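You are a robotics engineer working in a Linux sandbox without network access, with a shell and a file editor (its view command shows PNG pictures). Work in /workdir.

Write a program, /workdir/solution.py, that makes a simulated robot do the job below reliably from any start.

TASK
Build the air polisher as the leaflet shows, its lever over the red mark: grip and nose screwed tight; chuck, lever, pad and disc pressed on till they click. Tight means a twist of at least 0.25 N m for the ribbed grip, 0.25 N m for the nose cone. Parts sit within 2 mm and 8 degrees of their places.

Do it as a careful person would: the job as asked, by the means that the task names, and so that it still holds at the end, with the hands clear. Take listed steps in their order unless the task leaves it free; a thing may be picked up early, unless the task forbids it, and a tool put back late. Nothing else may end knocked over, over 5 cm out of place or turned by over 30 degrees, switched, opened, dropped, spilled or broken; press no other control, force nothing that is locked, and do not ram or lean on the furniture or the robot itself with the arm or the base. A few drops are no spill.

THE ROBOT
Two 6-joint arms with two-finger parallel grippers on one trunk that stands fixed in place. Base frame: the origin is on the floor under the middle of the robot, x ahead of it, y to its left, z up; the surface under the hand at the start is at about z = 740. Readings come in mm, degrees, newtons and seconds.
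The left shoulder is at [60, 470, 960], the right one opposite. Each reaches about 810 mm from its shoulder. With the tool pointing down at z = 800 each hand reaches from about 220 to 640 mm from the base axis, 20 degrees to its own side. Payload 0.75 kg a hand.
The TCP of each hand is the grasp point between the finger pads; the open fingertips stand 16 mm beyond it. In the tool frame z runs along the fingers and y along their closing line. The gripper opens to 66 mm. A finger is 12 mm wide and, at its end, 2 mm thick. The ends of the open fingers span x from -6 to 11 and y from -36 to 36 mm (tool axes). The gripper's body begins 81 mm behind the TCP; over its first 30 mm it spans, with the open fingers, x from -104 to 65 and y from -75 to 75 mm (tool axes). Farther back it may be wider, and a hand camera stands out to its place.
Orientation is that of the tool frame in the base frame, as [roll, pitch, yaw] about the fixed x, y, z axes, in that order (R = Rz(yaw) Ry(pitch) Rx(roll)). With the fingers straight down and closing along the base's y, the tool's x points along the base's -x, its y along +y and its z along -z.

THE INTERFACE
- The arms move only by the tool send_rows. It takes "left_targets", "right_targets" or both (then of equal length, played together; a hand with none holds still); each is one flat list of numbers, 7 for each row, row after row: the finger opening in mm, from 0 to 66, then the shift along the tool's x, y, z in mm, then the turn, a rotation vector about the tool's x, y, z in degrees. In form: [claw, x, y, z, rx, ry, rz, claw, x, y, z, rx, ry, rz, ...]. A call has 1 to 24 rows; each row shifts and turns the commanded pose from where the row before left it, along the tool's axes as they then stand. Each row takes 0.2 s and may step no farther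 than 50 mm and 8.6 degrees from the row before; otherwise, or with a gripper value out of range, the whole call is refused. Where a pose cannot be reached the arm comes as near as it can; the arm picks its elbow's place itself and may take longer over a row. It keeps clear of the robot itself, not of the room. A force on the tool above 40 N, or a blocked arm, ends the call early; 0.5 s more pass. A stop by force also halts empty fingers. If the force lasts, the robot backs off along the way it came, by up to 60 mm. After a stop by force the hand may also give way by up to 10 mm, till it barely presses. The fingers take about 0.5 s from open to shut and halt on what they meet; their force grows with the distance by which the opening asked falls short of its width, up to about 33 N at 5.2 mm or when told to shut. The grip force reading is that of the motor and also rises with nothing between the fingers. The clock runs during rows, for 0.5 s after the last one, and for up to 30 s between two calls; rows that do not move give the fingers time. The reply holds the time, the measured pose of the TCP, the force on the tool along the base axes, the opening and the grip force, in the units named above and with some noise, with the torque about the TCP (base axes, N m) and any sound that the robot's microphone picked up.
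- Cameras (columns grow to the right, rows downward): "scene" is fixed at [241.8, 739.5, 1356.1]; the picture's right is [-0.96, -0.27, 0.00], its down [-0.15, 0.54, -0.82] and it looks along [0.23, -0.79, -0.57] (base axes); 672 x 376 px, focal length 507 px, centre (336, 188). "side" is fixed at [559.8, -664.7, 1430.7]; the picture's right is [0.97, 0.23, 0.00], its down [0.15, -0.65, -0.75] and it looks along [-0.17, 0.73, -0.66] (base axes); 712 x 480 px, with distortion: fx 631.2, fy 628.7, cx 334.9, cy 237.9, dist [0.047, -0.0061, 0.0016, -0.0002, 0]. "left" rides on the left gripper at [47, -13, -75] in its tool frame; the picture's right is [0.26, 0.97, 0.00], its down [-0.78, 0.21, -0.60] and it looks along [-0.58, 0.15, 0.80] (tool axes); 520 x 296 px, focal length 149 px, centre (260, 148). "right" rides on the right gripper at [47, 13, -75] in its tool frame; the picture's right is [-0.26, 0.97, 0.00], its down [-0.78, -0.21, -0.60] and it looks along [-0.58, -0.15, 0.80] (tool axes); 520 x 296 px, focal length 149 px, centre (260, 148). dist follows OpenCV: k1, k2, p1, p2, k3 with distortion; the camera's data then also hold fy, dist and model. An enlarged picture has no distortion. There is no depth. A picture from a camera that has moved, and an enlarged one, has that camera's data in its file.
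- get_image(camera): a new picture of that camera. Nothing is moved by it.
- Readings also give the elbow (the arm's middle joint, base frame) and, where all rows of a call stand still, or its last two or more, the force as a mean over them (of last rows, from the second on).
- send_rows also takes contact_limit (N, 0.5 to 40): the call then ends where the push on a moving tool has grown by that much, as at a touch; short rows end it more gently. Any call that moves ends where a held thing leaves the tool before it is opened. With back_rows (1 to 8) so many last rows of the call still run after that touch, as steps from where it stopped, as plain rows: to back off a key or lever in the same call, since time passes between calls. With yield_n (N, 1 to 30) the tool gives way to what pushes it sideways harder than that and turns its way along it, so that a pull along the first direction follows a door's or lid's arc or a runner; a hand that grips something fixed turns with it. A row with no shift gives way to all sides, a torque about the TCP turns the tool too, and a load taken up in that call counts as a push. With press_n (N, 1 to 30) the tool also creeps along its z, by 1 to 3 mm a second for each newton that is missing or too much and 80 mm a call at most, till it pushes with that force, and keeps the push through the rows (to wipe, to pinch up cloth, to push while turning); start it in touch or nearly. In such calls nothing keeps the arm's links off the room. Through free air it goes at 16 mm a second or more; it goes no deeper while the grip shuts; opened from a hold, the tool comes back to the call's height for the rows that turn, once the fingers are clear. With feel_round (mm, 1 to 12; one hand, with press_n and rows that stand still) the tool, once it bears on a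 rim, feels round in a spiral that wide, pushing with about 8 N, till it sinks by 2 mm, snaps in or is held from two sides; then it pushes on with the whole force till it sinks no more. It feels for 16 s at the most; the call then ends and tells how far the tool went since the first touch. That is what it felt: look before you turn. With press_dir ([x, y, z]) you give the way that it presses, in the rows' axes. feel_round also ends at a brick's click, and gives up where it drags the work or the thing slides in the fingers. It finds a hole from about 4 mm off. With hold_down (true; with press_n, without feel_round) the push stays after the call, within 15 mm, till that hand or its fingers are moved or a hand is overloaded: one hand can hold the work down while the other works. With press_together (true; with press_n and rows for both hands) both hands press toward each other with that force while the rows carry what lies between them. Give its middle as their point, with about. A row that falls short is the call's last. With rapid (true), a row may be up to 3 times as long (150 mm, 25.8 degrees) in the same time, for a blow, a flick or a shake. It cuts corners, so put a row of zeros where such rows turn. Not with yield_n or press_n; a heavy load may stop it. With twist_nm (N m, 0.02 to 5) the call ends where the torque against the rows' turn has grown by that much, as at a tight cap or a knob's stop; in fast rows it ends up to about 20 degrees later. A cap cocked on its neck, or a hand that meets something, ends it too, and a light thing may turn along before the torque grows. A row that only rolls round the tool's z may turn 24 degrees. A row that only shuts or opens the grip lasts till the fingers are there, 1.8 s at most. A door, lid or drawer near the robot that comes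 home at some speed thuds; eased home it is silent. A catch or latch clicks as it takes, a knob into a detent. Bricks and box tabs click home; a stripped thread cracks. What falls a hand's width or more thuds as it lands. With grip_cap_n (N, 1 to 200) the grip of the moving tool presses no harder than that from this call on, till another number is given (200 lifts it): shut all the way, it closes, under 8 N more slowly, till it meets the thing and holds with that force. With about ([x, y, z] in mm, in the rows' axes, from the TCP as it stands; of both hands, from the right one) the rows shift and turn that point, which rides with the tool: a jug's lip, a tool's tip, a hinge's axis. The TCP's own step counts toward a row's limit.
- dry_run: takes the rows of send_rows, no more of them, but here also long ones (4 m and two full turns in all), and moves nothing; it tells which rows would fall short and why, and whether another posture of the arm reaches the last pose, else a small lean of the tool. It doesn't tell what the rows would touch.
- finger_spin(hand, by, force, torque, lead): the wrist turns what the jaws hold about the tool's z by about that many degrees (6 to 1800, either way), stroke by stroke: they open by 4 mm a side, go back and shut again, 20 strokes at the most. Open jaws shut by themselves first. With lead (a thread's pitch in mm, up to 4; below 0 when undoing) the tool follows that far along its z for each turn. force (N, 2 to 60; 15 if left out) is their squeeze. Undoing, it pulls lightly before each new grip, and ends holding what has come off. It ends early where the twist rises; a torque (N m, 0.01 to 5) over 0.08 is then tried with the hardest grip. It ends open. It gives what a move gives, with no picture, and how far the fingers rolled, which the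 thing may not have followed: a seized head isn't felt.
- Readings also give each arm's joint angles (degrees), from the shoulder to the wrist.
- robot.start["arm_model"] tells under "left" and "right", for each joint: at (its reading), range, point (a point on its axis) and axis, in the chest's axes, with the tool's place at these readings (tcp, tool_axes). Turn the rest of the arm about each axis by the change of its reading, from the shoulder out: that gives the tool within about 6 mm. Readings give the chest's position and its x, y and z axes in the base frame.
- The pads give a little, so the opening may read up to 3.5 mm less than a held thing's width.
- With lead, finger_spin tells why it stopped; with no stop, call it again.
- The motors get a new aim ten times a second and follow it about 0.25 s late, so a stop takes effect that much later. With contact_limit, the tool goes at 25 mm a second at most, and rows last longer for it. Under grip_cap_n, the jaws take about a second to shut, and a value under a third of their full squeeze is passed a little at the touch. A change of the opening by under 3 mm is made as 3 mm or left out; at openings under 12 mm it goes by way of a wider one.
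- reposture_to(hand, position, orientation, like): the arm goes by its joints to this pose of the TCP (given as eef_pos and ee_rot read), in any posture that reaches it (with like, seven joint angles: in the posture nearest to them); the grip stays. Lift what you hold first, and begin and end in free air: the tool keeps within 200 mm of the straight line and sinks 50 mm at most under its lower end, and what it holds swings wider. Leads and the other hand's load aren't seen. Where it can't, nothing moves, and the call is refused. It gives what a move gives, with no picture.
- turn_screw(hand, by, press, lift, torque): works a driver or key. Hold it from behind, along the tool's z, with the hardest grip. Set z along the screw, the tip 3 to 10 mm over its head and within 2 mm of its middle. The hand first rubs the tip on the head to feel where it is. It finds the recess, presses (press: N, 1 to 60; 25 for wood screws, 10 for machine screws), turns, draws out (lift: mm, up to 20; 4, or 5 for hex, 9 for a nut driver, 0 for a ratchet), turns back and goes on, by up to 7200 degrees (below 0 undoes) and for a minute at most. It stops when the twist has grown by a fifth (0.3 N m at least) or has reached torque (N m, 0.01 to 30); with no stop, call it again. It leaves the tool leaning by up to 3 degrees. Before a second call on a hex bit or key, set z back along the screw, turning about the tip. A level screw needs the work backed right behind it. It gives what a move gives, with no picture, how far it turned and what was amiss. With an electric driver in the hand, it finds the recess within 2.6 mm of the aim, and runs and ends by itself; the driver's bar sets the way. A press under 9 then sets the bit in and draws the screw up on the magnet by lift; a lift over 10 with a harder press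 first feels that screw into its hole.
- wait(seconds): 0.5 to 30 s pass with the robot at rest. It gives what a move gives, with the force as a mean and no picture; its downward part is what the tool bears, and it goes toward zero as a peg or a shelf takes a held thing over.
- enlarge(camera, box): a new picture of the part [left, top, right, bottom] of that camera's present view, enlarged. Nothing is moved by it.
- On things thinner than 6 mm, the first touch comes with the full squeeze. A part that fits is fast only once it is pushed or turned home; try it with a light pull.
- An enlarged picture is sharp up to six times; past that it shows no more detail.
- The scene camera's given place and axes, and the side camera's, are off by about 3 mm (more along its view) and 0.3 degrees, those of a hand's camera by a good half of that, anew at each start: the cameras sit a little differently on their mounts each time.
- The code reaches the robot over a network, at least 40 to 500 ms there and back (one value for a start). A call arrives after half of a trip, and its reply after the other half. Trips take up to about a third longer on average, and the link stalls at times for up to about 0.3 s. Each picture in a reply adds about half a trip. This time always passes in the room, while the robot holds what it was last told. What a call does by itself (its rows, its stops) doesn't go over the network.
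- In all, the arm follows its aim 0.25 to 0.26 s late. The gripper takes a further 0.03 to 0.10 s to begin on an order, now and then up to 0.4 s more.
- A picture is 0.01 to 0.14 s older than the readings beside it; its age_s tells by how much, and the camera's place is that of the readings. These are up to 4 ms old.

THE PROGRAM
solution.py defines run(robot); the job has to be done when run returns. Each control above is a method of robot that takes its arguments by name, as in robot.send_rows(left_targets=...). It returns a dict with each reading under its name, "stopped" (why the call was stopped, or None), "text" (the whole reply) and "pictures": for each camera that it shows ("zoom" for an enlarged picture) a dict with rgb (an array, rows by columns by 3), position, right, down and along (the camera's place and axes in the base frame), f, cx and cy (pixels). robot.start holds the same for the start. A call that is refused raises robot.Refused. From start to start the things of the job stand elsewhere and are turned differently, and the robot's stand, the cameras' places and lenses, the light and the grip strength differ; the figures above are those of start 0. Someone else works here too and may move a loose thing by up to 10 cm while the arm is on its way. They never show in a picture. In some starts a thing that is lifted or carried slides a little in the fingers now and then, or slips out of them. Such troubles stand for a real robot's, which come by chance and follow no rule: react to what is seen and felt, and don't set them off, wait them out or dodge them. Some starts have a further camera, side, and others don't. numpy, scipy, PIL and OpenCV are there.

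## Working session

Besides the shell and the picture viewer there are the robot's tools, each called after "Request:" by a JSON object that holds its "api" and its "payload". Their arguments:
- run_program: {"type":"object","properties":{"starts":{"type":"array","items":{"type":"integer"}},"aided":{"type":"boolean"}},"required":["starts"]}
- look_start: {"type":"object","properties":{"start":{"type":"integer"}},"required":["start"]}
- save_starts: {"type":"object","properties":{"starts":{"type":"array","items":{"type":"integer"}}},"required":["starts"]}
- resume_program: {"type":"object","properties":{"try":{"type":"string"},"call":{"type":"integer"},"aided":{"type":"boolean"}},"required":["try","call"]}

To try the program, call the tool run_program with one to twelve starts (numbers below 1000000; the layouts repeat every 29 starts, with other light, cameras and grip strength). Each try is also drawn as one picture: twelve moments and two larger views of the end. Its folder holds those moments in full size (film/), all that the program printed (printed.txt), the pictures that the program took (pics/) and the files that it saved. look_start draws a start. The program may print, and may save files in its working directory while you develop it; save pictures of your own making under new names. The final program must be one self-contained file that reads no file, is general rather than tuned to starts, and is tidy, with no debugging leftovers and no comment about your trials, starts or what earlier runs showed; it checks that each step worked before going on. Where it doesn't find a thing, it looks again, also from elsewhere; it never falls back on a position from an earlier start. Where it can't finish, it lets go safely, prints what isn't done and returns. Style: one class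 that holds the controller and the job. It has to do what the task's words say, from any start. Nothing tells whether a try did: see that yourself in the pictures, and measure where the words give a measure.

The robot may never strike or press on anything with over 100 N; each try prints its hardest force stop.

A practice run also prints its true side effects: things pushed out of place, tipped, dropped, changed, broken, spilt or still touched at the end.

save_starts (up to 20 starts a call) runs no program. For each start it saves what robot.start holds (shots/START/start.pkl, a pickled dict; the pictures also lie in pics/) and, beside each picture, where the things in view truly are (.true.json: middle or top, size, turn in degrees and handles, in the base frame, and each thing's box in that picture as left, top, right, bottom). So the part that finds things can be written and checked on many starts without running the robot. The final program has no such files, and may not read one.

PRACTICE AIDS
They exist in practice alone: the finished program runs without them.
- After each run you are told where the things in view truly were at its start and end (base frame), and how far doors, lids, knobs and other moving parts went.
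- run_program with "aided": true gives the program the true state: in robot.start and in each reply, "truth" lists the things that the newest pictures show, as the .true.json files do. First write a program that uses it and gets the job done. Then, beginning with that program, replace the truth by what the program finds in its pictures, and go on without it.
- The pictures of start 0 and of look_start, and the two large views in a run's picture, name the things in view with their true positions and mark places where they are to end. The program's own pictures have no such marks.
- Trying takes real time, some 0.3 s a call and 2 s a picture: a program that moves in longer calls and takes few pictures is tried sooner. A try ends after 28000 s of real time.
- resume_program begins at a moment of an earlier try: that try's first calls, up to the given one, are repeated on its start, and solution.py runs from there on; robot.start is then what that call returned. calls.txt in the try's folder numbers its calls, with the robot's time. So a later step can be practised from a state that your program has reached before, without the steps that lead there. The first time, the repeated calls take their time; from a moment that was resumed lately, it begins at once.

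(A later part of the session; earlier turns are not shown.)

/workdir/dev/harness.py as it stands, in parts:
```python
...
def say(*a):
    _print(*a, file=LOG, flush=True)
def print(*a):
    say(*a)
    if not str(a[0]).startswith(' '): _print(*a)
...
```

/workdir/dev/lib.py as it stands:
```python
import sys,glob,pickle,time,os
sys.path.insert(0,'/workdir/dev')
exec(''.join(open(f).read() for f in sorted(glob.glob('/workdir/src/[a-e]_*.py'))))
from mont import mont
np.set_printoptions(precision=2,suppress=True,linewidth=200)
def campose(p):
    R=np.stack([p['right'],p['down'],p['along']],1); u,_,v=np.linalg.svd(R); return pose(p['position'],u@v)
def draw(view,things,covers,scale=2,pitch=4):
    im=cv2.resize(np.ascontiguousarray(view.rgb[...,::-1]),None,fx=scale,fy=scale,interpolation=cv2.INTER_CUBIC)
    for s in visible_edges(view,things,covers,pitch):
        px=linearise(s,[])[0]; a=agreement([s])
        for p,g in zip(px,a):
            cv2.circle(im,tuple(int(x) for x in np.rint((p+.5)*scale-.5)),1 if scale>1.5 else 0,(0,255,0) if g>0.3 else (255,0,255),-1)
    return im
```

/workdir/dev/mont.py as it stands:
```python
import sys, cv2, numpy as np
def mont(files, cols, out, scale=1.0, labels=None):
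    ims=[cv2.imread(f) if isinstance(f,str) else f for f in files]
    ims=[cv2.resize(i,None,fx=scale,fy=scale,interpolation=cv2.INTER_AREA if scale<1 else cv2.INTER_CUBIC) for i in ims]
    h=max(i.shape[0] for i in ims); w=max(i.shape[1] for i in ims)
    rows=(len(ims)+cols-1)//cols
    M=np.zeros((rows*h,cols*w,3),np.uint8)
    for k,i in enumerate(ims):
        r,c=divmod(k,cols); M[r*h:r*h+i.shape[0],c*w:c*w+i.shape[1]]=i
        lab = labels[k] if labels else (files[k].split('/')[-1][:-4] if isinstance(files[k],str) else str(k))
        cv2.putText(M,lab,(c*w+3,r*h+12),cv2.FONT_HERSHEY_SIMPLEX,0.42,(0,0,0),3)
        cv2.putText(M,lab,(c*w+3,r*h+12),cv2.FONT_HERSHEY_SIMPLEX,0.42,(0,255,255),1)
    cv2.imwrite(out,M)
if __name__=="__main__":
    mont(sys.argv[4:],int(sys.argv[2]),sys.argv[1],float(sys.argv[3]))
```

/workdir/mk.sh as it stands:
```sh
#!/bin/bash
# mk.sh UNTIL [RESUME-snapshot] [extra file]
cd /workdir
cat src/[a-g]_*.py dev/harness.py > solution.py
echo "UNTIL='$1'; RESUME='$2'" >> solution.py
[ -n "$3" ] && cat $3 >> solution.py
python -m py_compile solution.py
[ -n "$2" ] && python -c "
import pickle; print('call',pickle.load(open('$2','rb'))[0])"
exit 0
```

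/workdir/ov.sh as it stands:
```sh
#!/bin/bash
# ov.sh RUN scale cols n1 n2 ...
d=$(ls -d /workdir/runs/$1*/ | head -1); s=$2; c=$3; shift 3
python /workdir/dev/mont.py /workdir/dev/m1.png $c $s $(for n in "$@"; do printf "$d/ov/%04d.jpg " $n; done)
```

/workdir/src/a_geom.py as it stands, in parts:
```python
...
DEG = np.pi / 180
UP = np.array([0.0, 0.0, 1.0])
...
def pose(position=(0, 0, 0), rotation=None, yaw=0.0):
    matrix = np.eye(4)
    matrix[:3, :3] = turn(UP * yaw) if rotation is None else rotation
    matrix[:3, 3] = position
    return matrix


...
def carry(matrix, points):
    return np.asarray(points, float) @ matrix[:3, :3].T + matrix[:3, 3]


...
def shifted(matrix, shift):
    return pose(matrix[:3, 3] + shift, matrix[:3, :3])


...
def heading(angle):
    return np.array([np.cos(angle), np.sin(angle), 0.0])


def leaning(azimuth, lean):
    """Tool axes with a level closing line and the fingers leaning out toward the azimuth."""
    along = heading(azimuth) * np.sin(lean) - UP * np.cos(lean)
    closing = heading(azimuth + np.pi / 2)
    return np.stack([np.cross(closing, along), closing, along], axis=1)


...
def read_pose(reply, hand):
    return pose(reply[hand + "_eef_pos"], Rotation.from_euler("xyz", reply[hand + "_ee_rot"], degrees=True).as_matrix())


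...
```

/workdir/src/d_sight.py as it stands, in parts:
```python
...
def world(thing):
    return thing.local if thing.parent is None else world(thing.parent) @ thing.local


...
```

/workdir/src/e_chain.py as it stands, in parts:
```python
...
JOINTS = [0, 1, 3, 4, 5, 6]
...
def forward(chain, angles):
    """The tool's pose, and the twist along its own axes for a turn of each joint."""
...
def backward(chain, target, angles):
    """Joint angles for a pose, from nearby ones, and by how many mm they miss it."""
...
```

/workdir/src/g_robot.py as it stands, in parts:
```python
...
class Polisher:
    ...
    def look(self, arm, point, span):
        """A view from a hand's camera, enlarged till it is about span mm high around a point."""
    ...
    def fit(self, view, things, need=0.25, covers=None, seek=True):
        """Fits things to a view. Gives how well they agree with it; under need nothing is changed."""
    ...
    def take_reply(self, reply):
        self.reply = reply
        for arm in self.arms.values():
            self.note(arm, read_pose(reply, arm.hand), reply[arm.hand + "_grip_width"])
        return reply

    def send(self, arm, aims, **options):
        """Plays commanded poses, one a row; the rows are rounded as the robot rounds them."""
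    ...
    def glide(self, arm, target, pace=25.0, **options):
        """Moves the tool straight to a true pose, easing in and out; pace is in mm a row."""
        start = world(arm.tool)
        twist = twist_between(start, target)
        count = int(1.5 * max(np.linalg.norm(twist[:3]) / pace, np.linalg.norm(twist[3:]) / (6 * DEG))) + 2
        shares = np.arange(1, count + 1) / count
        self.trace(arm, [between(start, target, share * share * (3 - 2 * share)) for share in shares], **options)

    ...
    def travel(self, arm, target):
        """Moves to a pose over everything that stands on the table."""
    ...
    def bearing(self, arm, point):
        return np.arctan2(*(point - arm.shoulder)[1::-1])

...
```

```bash
cd /workdir; grep -n -A12 "grip #274" runs/012*/log.txt | cut -c1-200; ./ov.sh 012 0.6 3 75 76 120 121 123 163 164 167 238 239 264 266 280 281 313; ls runs/012*/ov | grep jpg | tr '\n' ' '
```

```text
297:    grip #274 0.0 7.1 32.9
298-        #276 r want [ 0.85  3.68  7.43  0.61 -9.63 -0.5 ] miss [ 0.05 -0.36  0.16 -0.02 -0.27 -0.26] lo [-0.12 -1.46 -0.63 -0.8  -0.14 -0.04] hi [ 0.08  0.69  0.41 -0.21  0.47  0.3 ]
299-   #277 stopped in row 5 (left hand): the held thing left the tool; the commanded pose is now the measured one
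300-        #278 l want [ 17.94  16.32 -34.35 -13.89  17.48  27.32] miss [-0.06  0.81 -0.47 -0.38  0.26  0.36] lo [ 0.   -2.61  0.02 -0.13 -0.52 -0.42] hi [ 0.18 -0.13  0.87  0.34 -0.14  0.05]
301-        #279 l want [ 0.06 -0.02  3.67  0.17 -4.2   0.05] miss [0.07 0.02 0.05 0.23 0.12 0.11] lo [-0.03 -2.61  0.01 -0.18 -0.61 -0.47] hi [ 0.13 -0.13  0.83  0.17 -0.17 -0.01]
302-      fit #280 ['right'] pin+5 n=575 0.41
303-      fit #280 ['right'] rotor n=250 0.07 REJECTED
304-      fit #281 ['left'] lower bearing+4 n=325 0.45
305-      fit #281 ['left'] rotor n=211 0.12 REJECTED
306-        #282 l want [-0.11  0.6   2.35 -0.51 -3.23  0.31] miss [-0.   -0.08  0.3  -0.47 -0.1  -0.11] lo [-0.02 -2.57 -0.04 -0.16 -0.56 -0.43] hi [ 0.13 -0.07  0.66  0.23 -0.16  0.04]
307-      fit #283 ['right'] pin+5 n=580 0.42
308-      fit #283 ['right'] rotor n=212 0.10 REJECTED
309-      fit #284 ['left'] lower bearing+4 n=599 0.46
0059.jpg 0061.jpg 0074.jpg 0075.jpg 0077.jpg 0078.jpg 0087.jpg 0088.jpg 0098.jpg 0099.jpg 0105.jpg 0106.jpg 0109.jpg 0111.jpg 0124.jpg 0125.jpg 0127.jpg 0128.jpg 0131.jpg 0132.jpg 0142.jpg 0143.jpg 0149.jpg 0150.jpg 0153.jpg 0155.jpg 0165.jpg 0166.jpg 0168.jpg 0169.jpg 0176.jpg 0177.jpg 0187.jpg 0188.jpg 0194.jpg 0195.jpg 0199.jpg 0201.jpg 0210.jpg 0211.jpg 0213.jpg 0214.jpg 0223.jpg 0224.jpg 0229.jpg 0230.jpg 0232.jpg 0233.jpg 0242.jpg 0243.jpg 0253.jpg 0254.jpg 0260.jpg 0261.jpg 0265.jpg 0267.jpg 0280.jpg 0281.jpg 0283.jpg 0284.jpg 0290.jpg 0291.jpg 0301.jpg 0302.jpg 0308.jpg 0309.jpg 0313.jpg 0315.jpg [ WARN:0@0.009] global loadsave.cpp:275 findDecoder imread_('/workdir/runs/012_start0//ov/0076.jpg'): can't open/read file: check file path/integrity
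[ WARN:0@0.010] global loadsave.cpp:275 findDecoder imread_('/workdir/runs/012_start0//ov/0120.jpg'): can't open/read file: check file path/integrity
[ WARN:0@0.010] global loadsave.cpp:275 findDecoder imread_('/workdir/runs/012_start0//ov/0121.jpg'): can't open/read file: check file path/integrity
[ WARN:0@0.010] global loadsave.cpp:275 findDecoder imread_('/workdir/runs/012_start0//ov/0123.jpg'): can't open/read file: check file path/integrity
[ WARN:0@0.010] global loadsave.cpp:275 findDecoder imread_('/workdir/runs/012_start0//ov/0163.jpg'): can't open/read file: check file path/integrity
[ WARN:0@0.010] global loadsave.cpp:275 findDecoder imread_('/workdir/runs/012_start0//ov/0164.jpg'): can't open/read file: check file path/integrity
[ WARN:0@0.010] global loadsave.cpp:275 findDecoder imread_('/workdir/runs/012_start0//ov/0167.jpg'): can't open/read file: check file path/integrity
[ WARN:0@0.010] global loadsave.cpp:275 findDecoder imread_('/workdir/runs/012_start0//ov/0238.jpg'): can't open/read file: check file path/integrity
[ WARN:0@0.010] global loadsave.cpp:275 findDecoder imread_('/workdir/runs/012_start0//ov/0239.jpg'): can't open/read file: check file path/integrity
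[ WARN:0@0.010] global loadsave.cpp:275 findDecoder imread_('/workdir/runs/012_start0//ov/0264.jpg'): can't open/read file: check file path/integrity
[ WARN:0@0.010] global loadsave.cpp:275 findDecoder imread_('/workdir/runs/012_start0//ov/0266.jpg'): can't open/read file: check file path/integrity
Traceback (most recent call last):
  File "/workdir/dev/mont.py", line 15, in <module>
    mont(sys.argv[4:],int(sys.argv[2]),sys.argv[1],float(sys.argv[3]))
    ~~~~^^^^^^^^^^^^^^^^^^^^^^^^^^^^^^^^^^^^^^^^^^^^^^^^^^^^^^^^^^^^^^
  File "/workdir/dev/mont.py", line 4, in mont
    ims=[cv2.resize(i,None,fx=scale,fy=scale,interpolation=cv2.INTER_AREA if scale<1 else cv2.INTER_CUBIC) for i in ims]
         ~~~~~~~~~~^^^^^^^^^^^^^^^^^^^^^^^^^^^^^^^^^^^^^^^^^^^^^^^^^^^^^^^^^^^^^^^^^^^^^^^^^^^^^^^^^^^^^^^
cv2.error: OpenCV(4.12.0) /io/opencv/modules/imgproc/src/resize.cpp:4208: error: (-215:Assertion failed) !ssize.empty() in function 'resize'
```

```bash
cd /workdir; ./ov.sh 012 0.6 3 87 88 131 132 176 177 223 224 242 243 253 254 267 280 313
```

```text
(no output)
```

View /workdir/dev/m1.png

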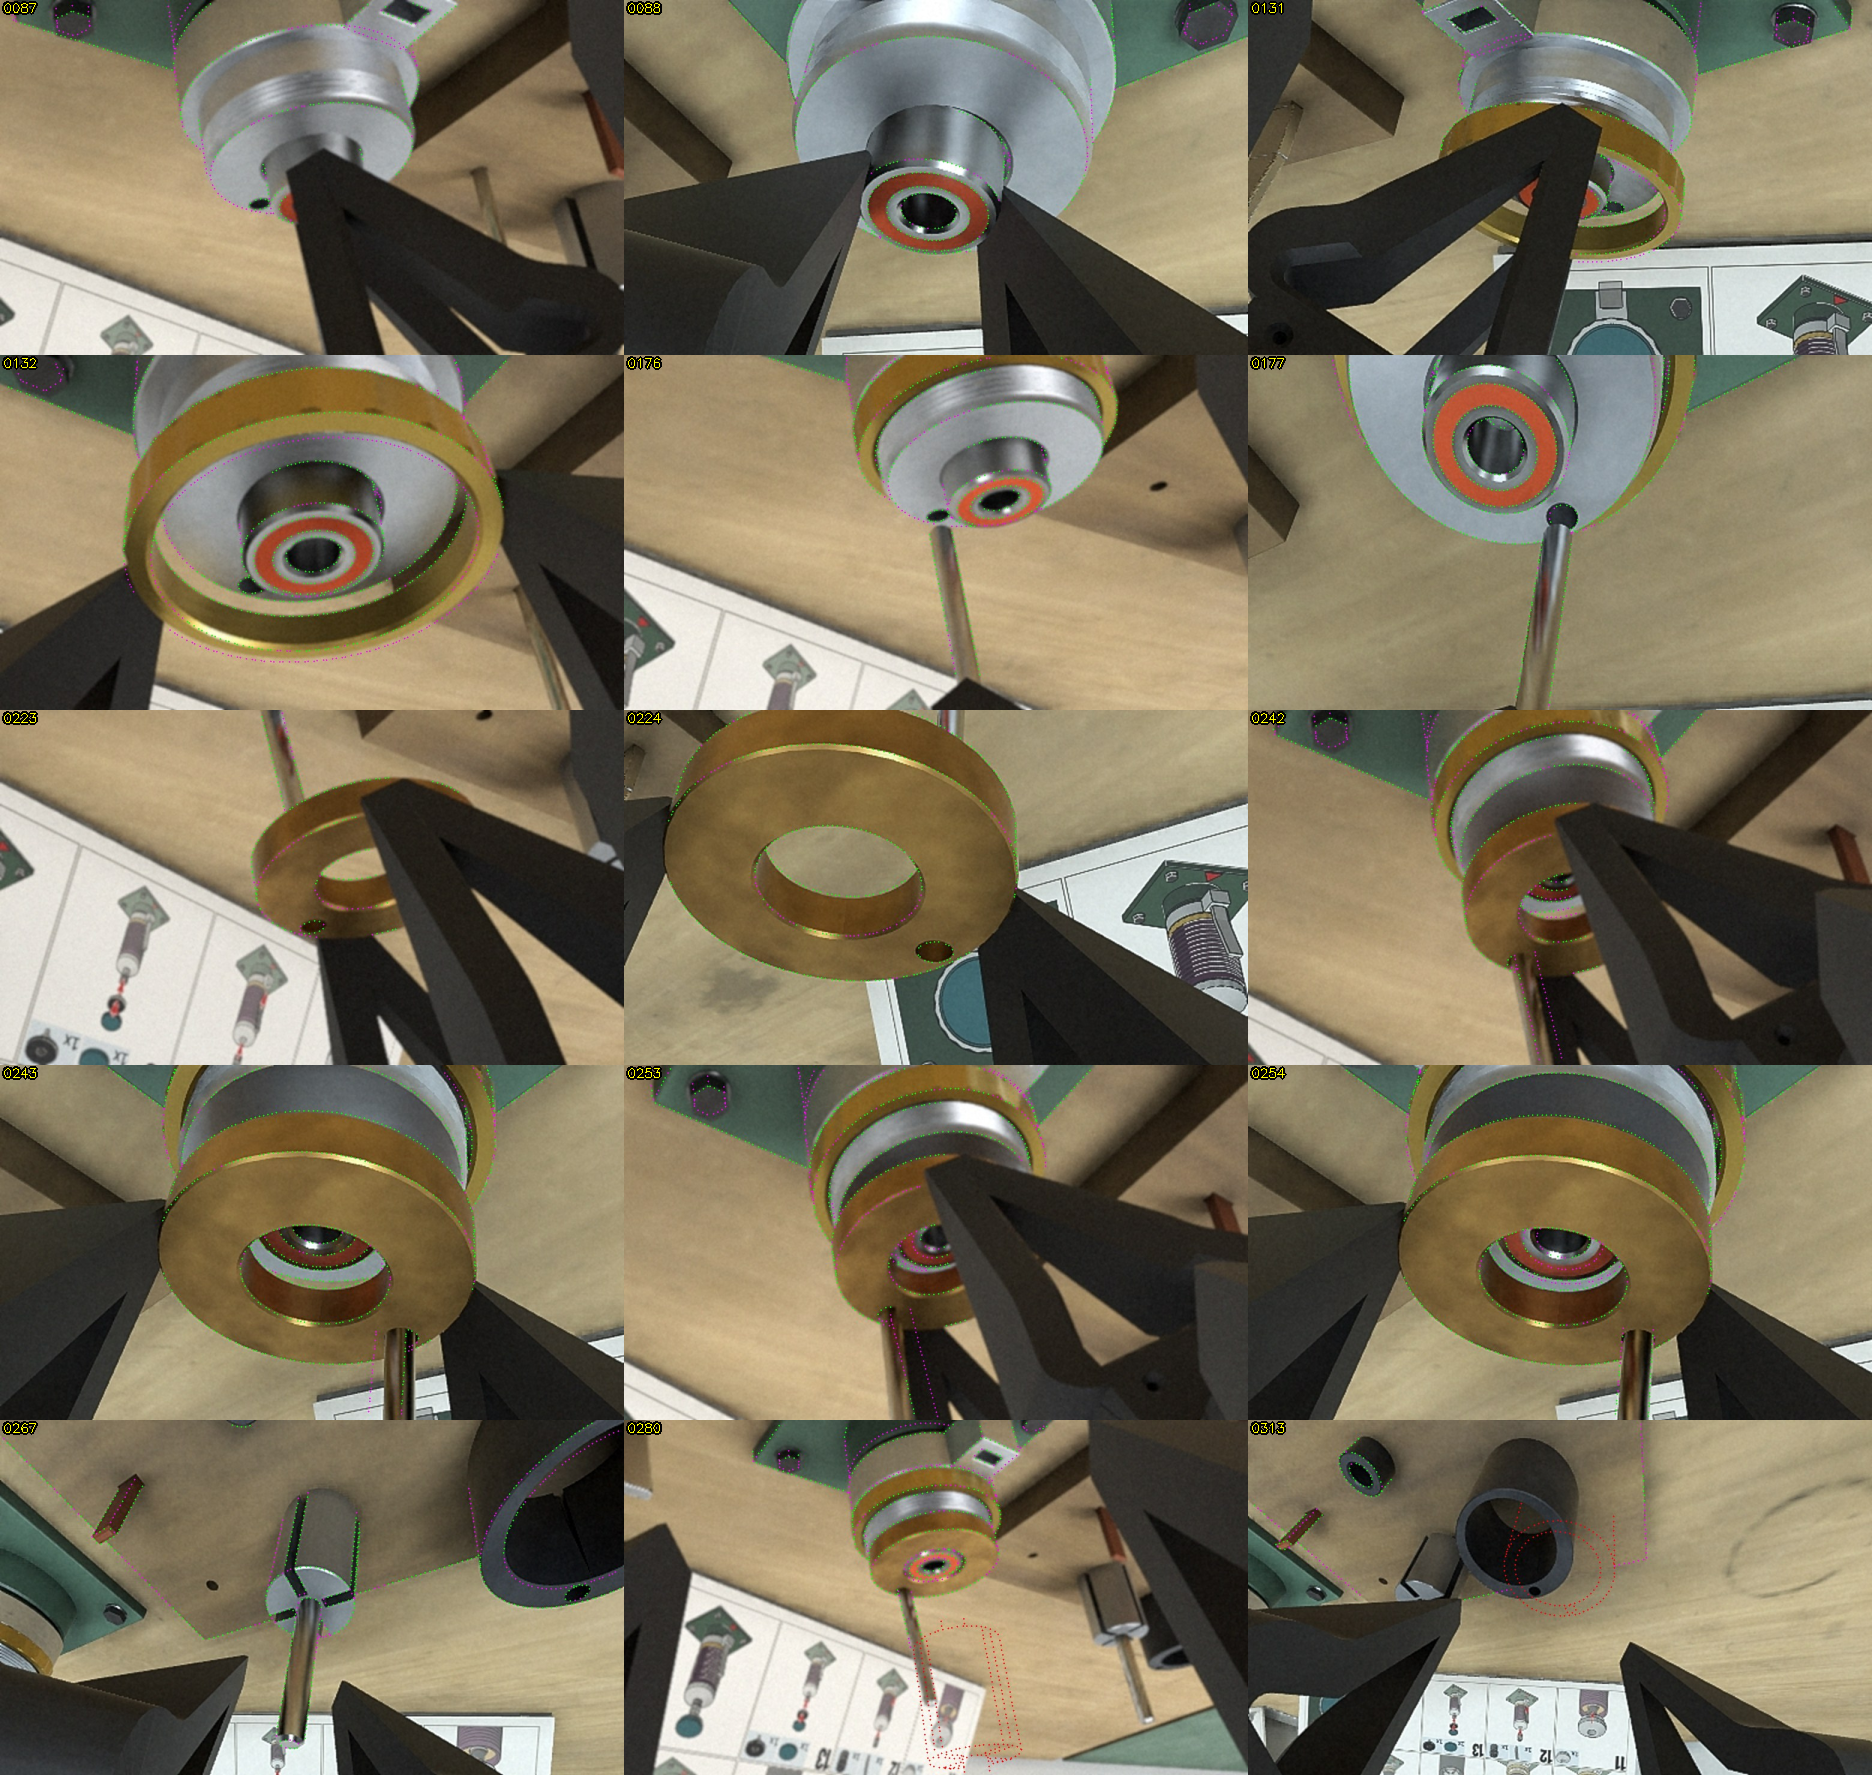

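```bash
cd /workdir; grep "want" runs/012*/log.txt | sed -n '8,34p' | sed 's/  */ /g' | cut -c1-190
```

```text
 #66 l want [ 0.09 -0. -0. -0.73 0. 0.71] miss [-0.05 -0.02 0.01 -0.24 -0.1 0.17] lo [-0.04 -1.28 -0.24 -0.35 -0.32 0.02] hi [0.11 0.78 0.35 0.21 0.31 0.6 ]
 #69 r want [ 0. -1.33 -0.95 0.03 2.27 -0.04] miss [ 0.01 -0.11 -0.19 -0.08 0.29 0.25] lo [-0.18 -2.13 -0.19 -0.57 -0.75 -0.04] hi [ 0.19 0.07 0.8 -0.16 -0.1 0.37]
 #70 r want [ -0.41 -22.35 37.22 1.5 -17.4 -4.42] miss [-0.19 -0.55 -0.15 0.77 0.23 -0.62] lo [ 0. -1.65 -0.13 -0.81 -0.91 0.02] hi [ 0.29 0.32 0.92 -0.28 -0.17 0.51]
 #71 l want [ -0.01 -10.59 -3.35 11.8 12.68 -13.14] miss [0.23 0.16 0.08 0.04 0.25 0.28] lo [-0.17 -1.41 -0.31 -0.35 -0.36 -0.14] hi [0.06 0.74 0.34 0.19 0.14 0.46]
 #72 l want [ 0.02 36.63 -63.58 19.25 22.55 -39.66] miss [ 0.14 0.32 -0.11 -0.32 0.05 0.44] lo [-0.23 -1.54 -0.21 -0.18 -0.37 -0.46] hi [-0.08 0.45 0.39 0.42 0.1 0.14]
 #73 l want [-0.13 1.52 2.86 0.31 -4.65 -0.43] miss [ 0.02 0.01 -0.3 -0.21 0.15 0.21] lo [-0.25 -1.54 -0.19 -0.08 -0.49 -0.55] hi [-0.08 0.44 0.65 0.52 0.08 0.05]
 #76 l want [-0.14 2.22 -0.67 0.36 0.32 -0.14] miss [-0.15 0.18 -0.59 0.31 0.53 -0.21] lo [-0.15 -1.59 0.18 -0.14 -0.54 -0.48] hi [-0.03 0.35 0.71 0.41 -0.2 0.09]
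 #79 l want [ 0. -0. 1.05 -0. -1.25 0.1 ] miss [-0.08 -0.12 -0.31 -0.15 0.19 0.06] lo [-0.14 -1.59 0.21 -0.14 -0.64 -0.48] hi [-0.01 0.35 0.88 0.41 -0.21 0.04]
 #80 l want [ 0.15 0.32 0. 0. -0. -0. ] miss [-0.09 -0.13 0.06 -0.04 -0.06 0.08] lo [-0.13 -1.55 0.21 -0.14 -0.64 -0.48] hi [ 0.04 0.41 0.88 0.41 -0.21 0.04]
 #81 l want [ 0. 0.1 0. 0.36 -0. -0.3 ] miss [-0. 0.09 0.02 -0.19 0.1 -0.19] lo [-0.13 -1.58 0.21 -0.1 -0.64 -0.42] hi [ 0.04 0.38 0.88 0.47 -0.21 0.06]
 #82 l want [ 0. -0.15 0. 0.2 -0. -0. ] miss [-0.02 0.12 0.27 0.02 -0.33 -0.05] lo [-0.13 -1.68 0.21 -0.1 -0.62 -0.42] hi [ 0.04 0.37 0.88 0.47 -0.16 0.06]
 #83 l want [ 0. -0.22 0. -0. -0. 0.11] miss [-0.05 0.25 -0.1 -0.11 0.07 0.19] lo [-0.13 -1.81 0.21 -0.1 -0.62 -0.43] hi [ 0.04 0.35 0.88 0.47 -0.16 -0.03]
 #84 l want [ 0.1 -0.19 0. 0. -0. -0.09] miss [-0.08 0.07 0.53 0.02 -0.61 -0.19] lo [-0.09 -1.83 0.1 -0.1 -0.58 -0.38] hi [ 0.09 0.34 0.84 0.47 -0.03 -0.02]
 #85 l want [ 0.08 -0.27 0. -0. -0. 0.1 ] miss [ 0.05 0.32 -0.03 -0.14 -0.02 0.01] lo [-0.11 -1.94 0.1 -0.1 -0.58 -0.38] hi [ 0.07 0.3 0.84 0.47 -0.03 -0.02]
 #86 l want [-0. -0.28 0. 0. -0. -0. ] miss [-0.01 0.27 0. 0.14 -0.09 -0.09] lo [-0.11 -2.02 0.1 -0.1 -0.58 -0.38] hi [ 0.07 0.25 0.84 0.47 -0.03 -0.02]
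 #89 l want [-0. -0.32 0.15 -0.24 -0. 0.23] miss [-0.03 0.17 0.21 -0.07 0.01 -0.15] lo [-0.11 -2.08 0.06 -0.06 -0.58 -0.36] hi [ 0.07 0.22 0.72 0.47 -0.03 0.04]
 #90 l want [ 0. -0.26 0. 0.16 -0.24 0.13] miss [-0.02 0.17 0.18 0.02 -0.13 0.22] lo [-0.11 -2.13 0.06 -0.06 -0.51 -0.38] hi [ 0.07 0.18 0.72 0.47 -0.01 -0.02]
 #91 l want [-0. -0.29 0. 0. -0. -0. ] miss [ 0.01 0.21 0.11 0.08 -0.13 0.06] lo [-0.11 -2.19 0.06 -0.06 -0.51 -0.38] hi [ 0.07 0.14 0.72 0.47 -0.01 -0.02]
 #92 l want [-0. -0.25 0. 0. -0. -0.29] miss [-0.03 0.28 -0.01 0.12 0.07 -0.28] lo [-0.11 -2.28 0.06 -0.06 -0.51 -0.29] hi [ 0.07 0.07 0.72 0.47 -0.01 0.01]
 #93 l want [-0. -0.32 0. 0. -0. -0. ] miss [-0.01 -0.05 0.08 0.15 -0.01 -0.09] lo [-0.11 -2.26 0.06 -0.06 -0.51 -0.29] hi [ 0.07 0.08 0.72 0.47 -0.01 0.01]
 #94 l want [-0. 0.08 0. -0.2 -0.2 0.19] miss [-0.03 -0.04 -0.16 0.27 0.12 -0.35] lo [-0.11 -2.26 0.06 -0.18 -0.56 -0.25] hi [ 0.07 0.11 0.72 0.42 -0.04 0.11]
 #95 l want [-0. 0.15 0. -0.17 -0. 0.24] miss [ 0. -0.1 -0.17 -0.13 0.41 0.22] lo [-0.11 -2.24 0.06 -0.14 -0.61 -0.28] hi [ 0.07 0.15 0.72 0.43 -0.06 0.05]
 #96 l want [ 0. 0.14 0. -0. -0.18 0.13] miss [ 0. -0.18 0.36 0.06 -0.33 -0.25] lo [-0.11 -2.21 0.04 -0.14 -0.52 -0.25] hi [ 0.07 0.22 0.72 0.43 -0.01 0.11]
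 #103 l want [-0.01 -7.2 7.89 0. -0.69 -0.01] miss [ 0.01 0.16 -0.08 -0.08 -0.18 -0.03] lo [-0.11 -2.31 0.07 -0.14 -0.44 -0.25] hi [0.07 0.17 0.77 0.43 0.03 0.11]
 #107 r want [ 6.03 -13.28 24.61 -36.15 16.6 100.65] miss [ 0.07 -1.01 0.63 0.08 -0.7 0.06] lo [-0.07 -0.75 -0.41 -0.81 -0.4 0. ] hi [ 0.25 0.78 0.38 -0.28 0.4 0.46]
 #108 r want [-0.15 8.5 1.22 -6.83 -6.57 8.79] miss [ 0.09 -0.36 0.14 -0.31 -0.52 0.25] lo [-0.14 -0.72 -0.45 -0.58 0.01 -0.06] hi [ 0.21 1.11 0.29 -0.17 0.47 0.33]
 #110 r want [-0.35 5.86 0.91 -6.43 -4.63 7.5 ] miss [ 0. 0.23 -0.01 -0.41 -0.41 0.32] lo [-0.14 -0.77 -0.45 -0.37 0.23 -0.14] hi [ 0.21 0.95 0.3 -0.06 0.53 0.19]
```

```bash
cd /workdir; cat > dev/x1.py <<'EOF'
def AFTER(job):
    a=job.arms['left']; fx=world(job.things['fixture']); R=job.robot; log=[]
    p=carry(fx,(-14,14,28)); az=job.bearing(a,p); ax=leaning(az,30*DEG); tip=np.array([8.2,0,16])
    a.claw=0.
    T=pose(p-ax@tip,ax)
    job.travel(a,shifted(T,UP*30)); job.fit(job.look(a,p,120),[job.things['fixture']])
    p=carry(world(job.things['fixture']),(-14,14,28)); T=pose(p-ax@tip,ax)
    def rec(tag):
        log.append((tag,a.aim.copy(),{k:v for k,v in job.reply.items() if k!='pictures'},carry(world(a.tool),tip)-p))
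    job.glide(a,shifted(T,UP*14),pace=5); rec('hover')
    job.send(a,[shifted(a.aim,UP*3*k) for k in range(1,9)],contact_limit=0.5); rec('sync'); say(job.reply['stopped'])
    a.aim=read_pose(job.reply,'left') if job.reply['stopped'] else a.aim
    def go(d,n,tag):
        for k in range(n):
            job.send(a,[shifted(a.aim,np.array(d)*s) for s in (.4,.8,1,1,1)]); rec(tag)
            if abs(job.reply['left_wrist_force'][2])>26: break
    go((0,0,-2.5),22,'down')
    r=heading(az); t=heading(az+np.pi/2)
    go(r*2,4,'out'); go(-r*2,8,'in'); go(r*2,4,'out'); go(t*2,4,'side'); go(-t*2,8,'side'); go(t*2,4,'side')
    go((0,0,3),20,'up')
    job.glide(a,shifted(T,UP*3),pace=5); rec('hover')
    d=(a.aim[:3,:3].T@-UP).tolist()
    for n in (3,10,25):
        job.take_reply(R.send_rows(left_targets=[0,0,0,0,0,0,0]*10,press_n=n,press_dir=d)); rec('press%d'%n)
        job.take_reply(R.wait(seconds=1)); rec('wait')
    job.take_reply(R.send_rows(left_targets=[0,0,0,0,0,0,0]*10,press_n=10,press_dir=d,hold_down=True)); rec('hold')
    job.take_reply(R.wait(seconds=1)); rec('wait')
    go((0,0,3),10,'up')
    pickle.dump((a.chain,log),open('log.pkl','wb'))
EOF
./mk.sh survey "" dev/x1.py
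cat > dev/c1.py <<'EOF'
from lib import *
ch,log=pickle.load(open(glob.glob('../runs/%s*/log.pkl'%sys.argv[1])[0],'rb')); q=np.array(log[0][2]['left_joint angles'])[JOINTS]*DEG
np.set_printoptions(precision=1)
for tag,aim,r,tip in log:
    T=read_pose(r,'left'); q=backward(ch,T,q)[0]; c=backward(ch,aim,q)[0]; J=forward(ch,q)[1]
    F=np.array(r.get('left_mean force',r['left_wrist_force'])); w=np.r_[T[:3,:3].T@F,T[:3,:3].T@r['left_moment']*1000]
    f=lambda v,p=2:' '.join('%5.*f'%(p,x) for x in v)
    print('%-7s'%tag,f(tip,1),'| F',f(F,1),'| lag',f((c-q)/DEG),'| tau',f(J.T@w/1000,1))
EOF
```

```text
(no output)
```

Request:
{"api": "run_program", "payload": {"starts": [0]}}

```text
start 0: the program ran to its end; ended at 176 s after 109 calls; force stops 1, the hardest at 40 N; side effects: none; picture: runs/013_start0/film.png
truly, at the start (base frame, mm): tail head middle [341.0, -118.0, 771.0], turned -94.0 degrees; exhaust ring middle [328.0, -257.0, 760.0], turned -94.0 degrees; locating pin middle [533.0, 113.0, 779.0], turned -92.0 degrees; ball bearing middle [381.0, 175.0, 762.0], turned -92.0 degrees; end plate middle [385.0, 249.0, 760.0], turned -92.0 degrees; ball bearing middle [434.0, 174.0, 762.0], turned -92.0 degrees; end plate middle [459.0, 247.0, 760.0], turned -92.0 degrees; motor cylinder middle [535.0, 245.0, 776.0], turned -92.0 degrees; rotor middle [530.0, 171.0, 796.0], turned -92.0 degrees; vane middle [379.0, 117.0, 765.0], turned -92.0 degrees; vane middle [415.0, 116.0, 765.0], turned -92.0 degrees; vane middle [451.0, 115.0, 765.0], turned -92.0 degrees; vane middle [487.0, 114.0, 765.0], turned -92.0 degrees; shaft spacer middle [480.0, 172.0, 764.0], turned -92.0 degrees; ribbed grip middle [480.0, -263.0, 794.0],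 turned -94.0 degrees; nose cone middle [422.0, -163.0, 771.0], turned -94.0 degrees
truly, at the end (base frame, mm): tail head middle [341.0, -118.0, 771.0], turned -94.0 degrees; exhaust ring middle [328.0, -257.0, 760.0], turned -94.0 degrees; locating pin middle [533.0, 113.0, 779.0], turned -92.0 degrees; ball bearing middle [381.0, 175.0, 762.0], turned -92.0 degrees; end plate middle [385.0, 249.0, 760.0], turned -92.0 degrees; ball bearing middle [434.0, 174.0, 762.0], turned -92.0 degrees; end plate middle [459.0, 247.0, 760.0], turned -92.0 degrees; motor cylinder middle [535.0, 245.0, 776.0], turned -92.0 degrees; rotor middle [530.0, 171.0, 796.0], turned -92.0 degrees; vane middle [379.0, 117.0, 765.0], turned -92.0 degrees; vane middle [415.0, 116.0, 765.0], turned -92.0 degrees; vane middle [451.0, 115.0, 765.0], turned -92.0 degrees; vane middle [487.0, 114.0, 765.0], turned -92.0 degrees; shaft spacer middle [480.0, 172.0, 764.0], turned -92.0 degrees; ribbed grip middle [480.0, -263.0, 794.0], turned -94.0 degrees; nose cone middle [422.0, -163.0, 771.0], turned -94.0 degrees
done ['survey'] calls 109 real 117
```

```bash
cd /workdir/dev; grep -v "want\|fit #" ../runs/013*/log.txt | tail -12; python c1.py 013 | awk 'NR<24 || NR%2==0 || NR>72'
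```

```text
   #99 stops so far: 1, the hardest at 40 N
   #100 stops so far: 1, the hardest at 40 N
   #101 stops so far: 1, the hardest at 40 N
   #102 stops so far: 1, the hardest at 40 N
   #103 stops so far: 1, the hardest at 40 N
   #104 stops so far: 1, the hardest at 40 N
   #105 stops so far: 1, the hardest at 40 N
   #106 stops so far: 1, the hardest at 40 N
   #107 stops so far: 1, the hardest at 40 N
   #108 stops so far: 1, the hardest at 40 N
   #109 stops so far: 1, the hardest at 40 N
done ['survey'] calls 109 real 117
hover     0.1  -0.4  15.1 | F   1.6  -1.7   2.6 | lag -0.16  0.65  0.54  0.46 -0.46 -0.68 | tau  -0.0  -1.8  -1.5  -0.0  -0.5   0.0
sync     -0.4   1.1  13.1 | F   0.6  -0.2  -0.4 | lag -0.07 -0.25  0.22  0.11 -0.41 -0.19 | tau  -0.2   0.3   0.1  -0.0   0.1   0.0
down     -0.1   0.7  13.4 | F  -2.1   3.0   0.8 | lag  0.00  0.28 -0.02 -0.02 -0.06  0.01 | tau  -0.3   0.3   1.1  -0.0   0.8   0.0
down      0.3  -0.1  14.1 | F  -2.8   2.9   1.1 | lag  0.05  0.55  0.08 -0.38 -0.24  0.09 | tau   0.0   0.0   1.0   0.0   0.7   0.0
down      0.5  -0.5  14.2 | F  -3.4   3.8   1.7 | lag  0.04  0.79  0.13 -0.38 -0.44  0.09 | tau  -0.1  -0.1   1.2  -0.0   0.8  -0.0
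down      0.8  -0.9  13.5 | F  -3.1   3.2   2.2 | lag  0.04  0.96  0.09 -0.40 -0.36  0.10 | tau   0.0  -0.5   0.8  -0.0   0.7  -0.0
down      0.8  -1.0  10.6 | F  -3.4   3.0   2.1 | lag  0.05  0.92  0.09 -0.52 -0.32  0.30 | tau   0.3  -0.4   0.8   0.0   0.7  -0.0
down      1.3  -1.7   8.8 | F  -2.4   2.7   2.0 | lag  0.04  0.88  0.29 -0.52 -0.38  0.29 | tau  -0.0  -0.5   0.6  -0.0   0.6  -0.0
down      1.3  -1.7   7.0 | F  -2.1   2.4   2.0 | lag  0.04  1.02  0.13 -0.53 -0.26  0.30 | tau  -0.1  -0.6   0.5  -0.0   0.5   0.0
down      1.1  -1.8   4.0 | F  -2.2   2.4   2.2 | lag  0.02  0.93  0.23 -0.51 -0.37  0.27 | tau  -0.0  -0.6   0.5  -0.0   0.6  -0.0
down      1.2  -1.7   1.5 | F  -2.2   2.3   1.9 | lag  0.04  0.94  0.21 -0.53 -0.36  0.31 | tau   0.1  -0.5   0.5  -0.0   0.5  -0.0
down      1.6  -2.0   1.0 | F  -3.2   3.9   5.2 | lag  0.05  1.13  0.23 -0.56 -0.48  0.33 | tau  -0.2  -2.1   0.1  -0.0   0.6  -0.0
down      1.8  -2.5   1.0 | F  -5.1   6.1   7.9 | lag -0.01  1.37  0.27 -0.32 -0.65  0.07 | tau  -0.3  -3.3   0.0  -0.0   0.9   0.0
down      2.5  -3.0   0.8 | F  -5.7   6.8  10.0 | lag  0.03  1.60  0.19 -0.38 -0.51  0.15 | tau  -0.3  -4.4  -0.4  -0.0   0.8   0.0
down      2.7  -3.2   0.8 | F  -8.4   9.4  11.7 | lag  0.03  1.88  0.15 -0.40 -0.64  0.17 | tau  -0.2  -4.8   0.2  -0.0   1.3   0.0
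down      3.2  -4.2   0.8 | F  -8.7  10.2  14.3 | lag  0.01  2.11  0.12 -0.40 -0.54  0.14 | tau  -0.3  -6.2  -0.4  -0.0   1.2   0.0
down      3.4  -4.5   0.8 | F -11.2  12.4  16.2 | lag  0.02  2.34  0.21 -0.53 -0.86  0.36 | tau  -0.1  -6.8   0.0  -0.0   1.6  -0.0
down      4.7  -6.0  -0.8 | F -13.0  14.6  19.2 | lag -0.01  2.29  0.30 -0.33 -0.39  0.13 | tau  -0.2  -9.0  -1.0  -0.1   1.0  -0.0
down      5.6  -7.6  -3.9 | F  -5.2   5.6  10.6 | lag -0.03  2.05  0.49 -0.45  0.05  0.30 | tau   0.1  -5.3  -1.3  -0.0   0.2  -0.0
down      6.2  -7.8  -4.3 | F  -3.8   4.9  12.4 | lag -0.00  2.25  0.51 -0.50 -0.07  0.37 | tau  -0.4  -6.5  -2.2  -0.1  -0.0  -0.0
down      7.1  -8.4  -5.1 | F  -4.5   5.5  13.2 | lag  0.04  2.36  0.60 -0.57 -0.06  0.47 | tau  -0.3  -6.8  -2.2  -0.0   0.0   0.0
down      8.0  -8.7  -5.6 | F  -3.9   5.3  14.5 | lag  0.10  2.51  0.63 -0.66 -0.05  0.59 | tau  -0.5  -7.7  -2.9  -0.1  -0.2   0.0
down      8.6  -9.0  -6.1 | F  -4.1   6.4  15.3 | lag  0.08  2.69  0.66 -0.44 -0.16  0.38 | tau  -0.8  -8.1  -2.9  -0.1  -0.1  -0.0
down      8.9  -9.2  -6.4 | F  -8.5   9.5  18.6 | lag  0.09  2.94  0.61 -0.47 -0.25  0.41 | tau  -0.2  -9.2  -2.4  -0.1   0.4  -0.0
out      12.3 -11.4  -9.6 | F  -4.8   6.8  14.9 | lag  0.14  2.58  0.58 -0.17  0.14  0.09 | tau  -0.7  -7.7  -2.5  -0.1   0.0  -0.0
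out      15.5 -12.8 -12.5 | F  -4.7   7.8  13.3 | lag  0.31  2.35  0.42 -0.44  0.43  0.39 | tau  -1.2  -6.9  -2.0  -0.1   0.1   0.0
in       15.6 -12.9 -12.5 | F   6.5  -4.7  13.3 | lag  0.28  1.69  1.69 -0.24  0.12  0.18 | tau  -1.0  -9.7  -7.1  -0.1  -2.4   0.0
in       15.6 -12.7 -12.1 | F  18.5 -17.0   6.6 | lag  0.33  1.36  2.10 -0.51  0.94  0.52 | tau  -1.2  -8.7 -10.3  -0.2  -4.7   0.0
in       14.6 -12.2 -11.1 | F  27.3 -26.8   1.0 | lag  0.29  1.24  2.25 -0.49  1.73  0.86 | tau  -0.9  -7.7 -12.8  -0.2  -6.4  -0.1
in       14.3 -11.1  -8.8 | F  28.0 -28.4   2.6 | lag -0.07 -0.25  0.22  0.11 -0.41 -0.19 | tau  -0.6  -9.1 -14.1  -0.1  -6.9   0.0
out      15.7 -13.6  -5.1 | F  -5.2   5.5   0.9 | lag -0.06  0.46 -0.57 -0.40 -0.04  0.10 | tau   0.0   0.6   1.9  -0.0   1.0  -0.0
out      19.0 -17.5  -1.8 | F  -6.0   6.2   1.5 | lag -0.08  0.67 -0.37 -0.39 -0.26  0.06 | tau   0.1   0.4   2.0   0.0   1.1  -0.0
side     20.9 -16.2  -1.7 | F  -5.6   5.5   1.9 | lag -0.23  0.61 -0.24 -0.42 -0.34 -0.03 | tau   0.2   0.0   1.6   0.0   0.9  -0.0
side     23.9 -14.0  -1.7 | F  -4.9   4.7   2.0 | lag -0.29  0.55 -0.11 -0.23 -0.39 -0.18 | tau   0.2  -0.3   1.2   0.0   0.7   0.0
side     23.9 -14.1  -1.7 | F  -5.0   6.2   4.7 | lag  0.11  0.53 -0.06 -0.66 -0.42  0.47 | tau  -0.5  -1.7   0.7   0.0   0.7   0.1
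side     20.3 -17.6  -1.9 | F  -3.1   3.7   1.4 | lag  0.03  0.48  0.01 -0.70 -0.44  0.52 | tau  -0.2  -0.0   1.0   0.0   0.6   0.1
side     17.8 -20.0  -2.2 | F  -1.6   2.5   1.8 | lag  0.06  0.43  0.05 -0.50 -0.42  0.37 | tau  -0.3  -0.6   0.3  -0.0   0.3   0.0
side     14.7 -22.5  -2.6 | F  -1.2   2.0   1.6 | lag  0.09  0.40  0.09 -0.65 -0.53  0.45 | tau  -0.3  -0.6   0.1  -0.0   0.2   0.0
side     14.7 -22.5  -2.8 | F  -2.9   2.1   3.2 | lag -0.29  0.36  0.11 -0.50 -0.52  0.09 | tau   0.5  -1.4  -0.1   0.1   0.2  -0.0
side     14.9 -22.5  -2.8 | F  -2.7  -0.2   4.5 | lag -0.63  0.34  0.14 -0.53 -0.54 -0.01 | tau   1.4  -2.5  -1.0   0.1  -0.1  -0.1
up       17.8 -19.0  -3.2 | F   0.9  -1.6  -0.5 | lag -0.22 -0.40  0.37 -0.63 -0.33  0.18 | tau   0.3  -0.2  -0.6   0.1  -0.4   0.0
up       16.4 -17.0  -4.9 | F   2.6  -3.2  -1.5 | lag -0.19 -1.04  0.23 -0.57 -0.16  0.18 | tau   0.1   0.1  -0.9   0.1  -0.7   0.0
up       15.6 -15.0  -5.5 | F   3.5  -4.0  -3.6 | lag -0.12 -1.66  0.36 -0.56 -0.36  0.25 | tau   0.1   1.2  -0.5   0.0  -0.7  -0.0
up       14.4 -13.6  -4.9 | F   3.6  -3.9  -3.7 | lag -0.14 -2.11  0.28 -0.34 -0.33 -0.03 | tau  -0.0   1.3  -0.4   0.0  -0.6   0.0
up       14.4 -13.7   0.8 | F   3.5  -3.8  -3.7 | lag -0.14 -2.14  0.26 -0.33 -0.28 -0.04 | tau   0.0   1.3  -0.4  -0.0  -0.6  -0.0
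up       14.6 -13.6   7.6 | F   3.1  -3.5  -3.5 | lag -0.11 -2.04  0.23 -0.36 -0.35  0.01 | tau   0.1   1.3  -0.3   0.0  -0.5   0.0
up       14.6 -13.6  12.8 | F   3.1  -3.2  -3.7 | lag -0.10 -2.11  0.18 -0.36 -0.23  0.00 | tau   0.0   1.5  -0.2  -0.0  -0.5  -0.0
up       14.3 -13.2  18.1 | F   1.6  -2.4  -3.4 | lag -0.09 -2.12  0.07 -0.36 -0.21  0.02 | tau   0.3   1.7   0.3   0.0  -0.2  -0.0
up       14.4 -12.9  21.4 | F   2.2  -2.9  -3.4 | lag -0.05 -2.05 -0.01 -0.39 -0.20  0.07 | tau   0.2   1.5   0.0   0.0  -0.4  -0.0
up       14.4 -13.2  24.5 | F   2.3  -2.5  -3.8 | lag -0.07 -2.07  0.05 -0.36 -0.24  0.04 | tau   0.0   1.8   0.2  -0.1  -0.3  -0.1
up       14.3 -12.7  26.9 | F   1.5  -1.6  -3.7 | lag -0.04 -2.07 -0.04 -0.38 -0.25  0.08 | tau   0.0   1.9   0.6  -0.0  -0.1  -0.0
up       14.2 -12.8  29.8 | F   1.2  -1.6  -3.6 | lag -0.05 -2.07 -0.07 -0.36 -0.22  0.05 | tau   0.1   1.8   0.6   0.0  -0.1   0.0
hover    -1.7   0.7   2.6 | F   1.7  -0.9   1.9 | lag -0.01  0.74  0.26 -0.47 -0.42  0.31 | tau  -0.4  -1.4  -1.1  -0.1  -0.4  -0.0
press3   -1.9   0.1   0.8 | F  -3.9   3.9   7.0 | lag -0.02  0.51  0.30 -0.68 -0.14  0.31 | tau   0.1  -3.5  -0.8  -0.0   0.1  -0.0
wait     -1.9   0.1   0.9 | F  -1.8   1.7   3.7 | lag -0.03  0.49  0.41 -0.66 -0.32  0.29 | tau   0.1  -2.0  -0.7  -0.0  -0.1  -0.0
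press10  -1.3  -0.5   1.0 | F  -6.2   6.9  11.8 | lag -0.02  0.47  0.36 -0.70  0.05  0.32 | tau  -0.1  -5.4  -0.9   0.0   0.8   0.0
wait     -1.3  -0.5   1.0 | F  -5.9   6.6  14.0 | lag -0.02  0.47  0.36 -0.70  0.05  0.32 | tau  -0.1  -6.8  -1.8  -0.0   0.5   0.0
press25   1.5  -3.6   0.6 | F -15.0  16.1  23.2 | lag -0.02  0.15  0.43 -0.75  1.49  0.43 | tau   0.0 -10.1  -0.5  -0.0   2.1  -0.0
wait      1.6  -3.8   0.6 | F -17.5  18.7  26.4 | lag -0.03  0.15  0.40 -0.76  1.63  0.43 | tau   0.1 -11.4  -0.5  -0.0   2.3  -0.0
hold      1.3  -3.5   0.8 | F  -5.4   5.7  13.2 | lag -0.03  0.14  0.58 -0.71  1.16  0.39 | tau  -0.0  -6.7  -2.0   0.0   0.2   0.0
wait      1.4  -3.5   0.7 | F  -6.4   7.2  14.1 | lag -0.03  0.12  0.60 -0.72  1.16  0.40 | tau  -0.1  -7.1  -1.9  -0.0   0.2   0.0
up        1.2  -3.4   0.8 | F  -3.3   2.9  10.1 | lag -0.04 -0.22  0.69 -0.69  1.31  0.37 | tau   0.2  -5.7  -2.3   0.0  -0.4   0.0
up        1.1  -3.3   0.8 | F   0.4  -0.6   6.8 | lag -0.04 -0.52  0.64 -0.69  1.66  0.37 | tau   0.1  -4.6  -2.9   0.0  -1.0  -0.0
up        0.9  -3.2   0.8 | F   2.7  -2.8   5.2 | lag -0.06 -0.83  0.66 -0.66  1.84  0.34 | tau  -0.1  -4.2  -3.4  -0.0  -1.5   0.0
up        0.6  -2.9   0.8 | F   4.9  -5.3   4.6 | lag -0.07 -1.14  0.71 -0.63  1.90  0.30 | tau   0.0  -4.4  -4.3  -0.0  -2.0  -0.0
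up        0.0  -2.2   1.0 | F   6.0  -6.6   3.7 | lag -0.07 -1.36  0.63 -0.61  2.01  0.28 | tau   0.1  -4.1  -4.5  -0.0  -2.2  -0.0
up       -1.2  -1.1   1.0 | F   3.9  -4.0   3.2 | lag -0.06 -1.59  0.62 -0.75  1.74  0.43 | tau  -0.1  -3.2  -3.2  -0.0  -1.6  -0.0
up       -1.8  -0.2   0.7 | F   4.2  -5.0   2.3 | lag -0.06 -1.89  0.67 -0.71  1.59  0.40 | tau   0.2  -2.8  -3.2   0.1  -1.6   0.0
up       -2.5   0.7   0.9 | F   4.8  -4.5   1.3 | lag -0.04 -2.09  0.58 -0.68  1.58  0.39 | tau  -0.3  -2.2  -2.8  -0.1  -1.5  -0.0
up       -3.6   1.7   1.1 | F   3.9  -4.3   0.5 | lag -0.07 -2.27  0.49 -0.61  1.46  0.32 | tau   0.0  -1.5  -2.3  -0.0  -1.3  -0.0
up       -4.5   2.8   0.9 | F   3.2  -4.0  -0.2 | lag -0.06 -2.50  0.40 -0.68  1.37  0.30 | tau   0.2  -1.0  -1.8   0.0  -1.1  -0.0
```

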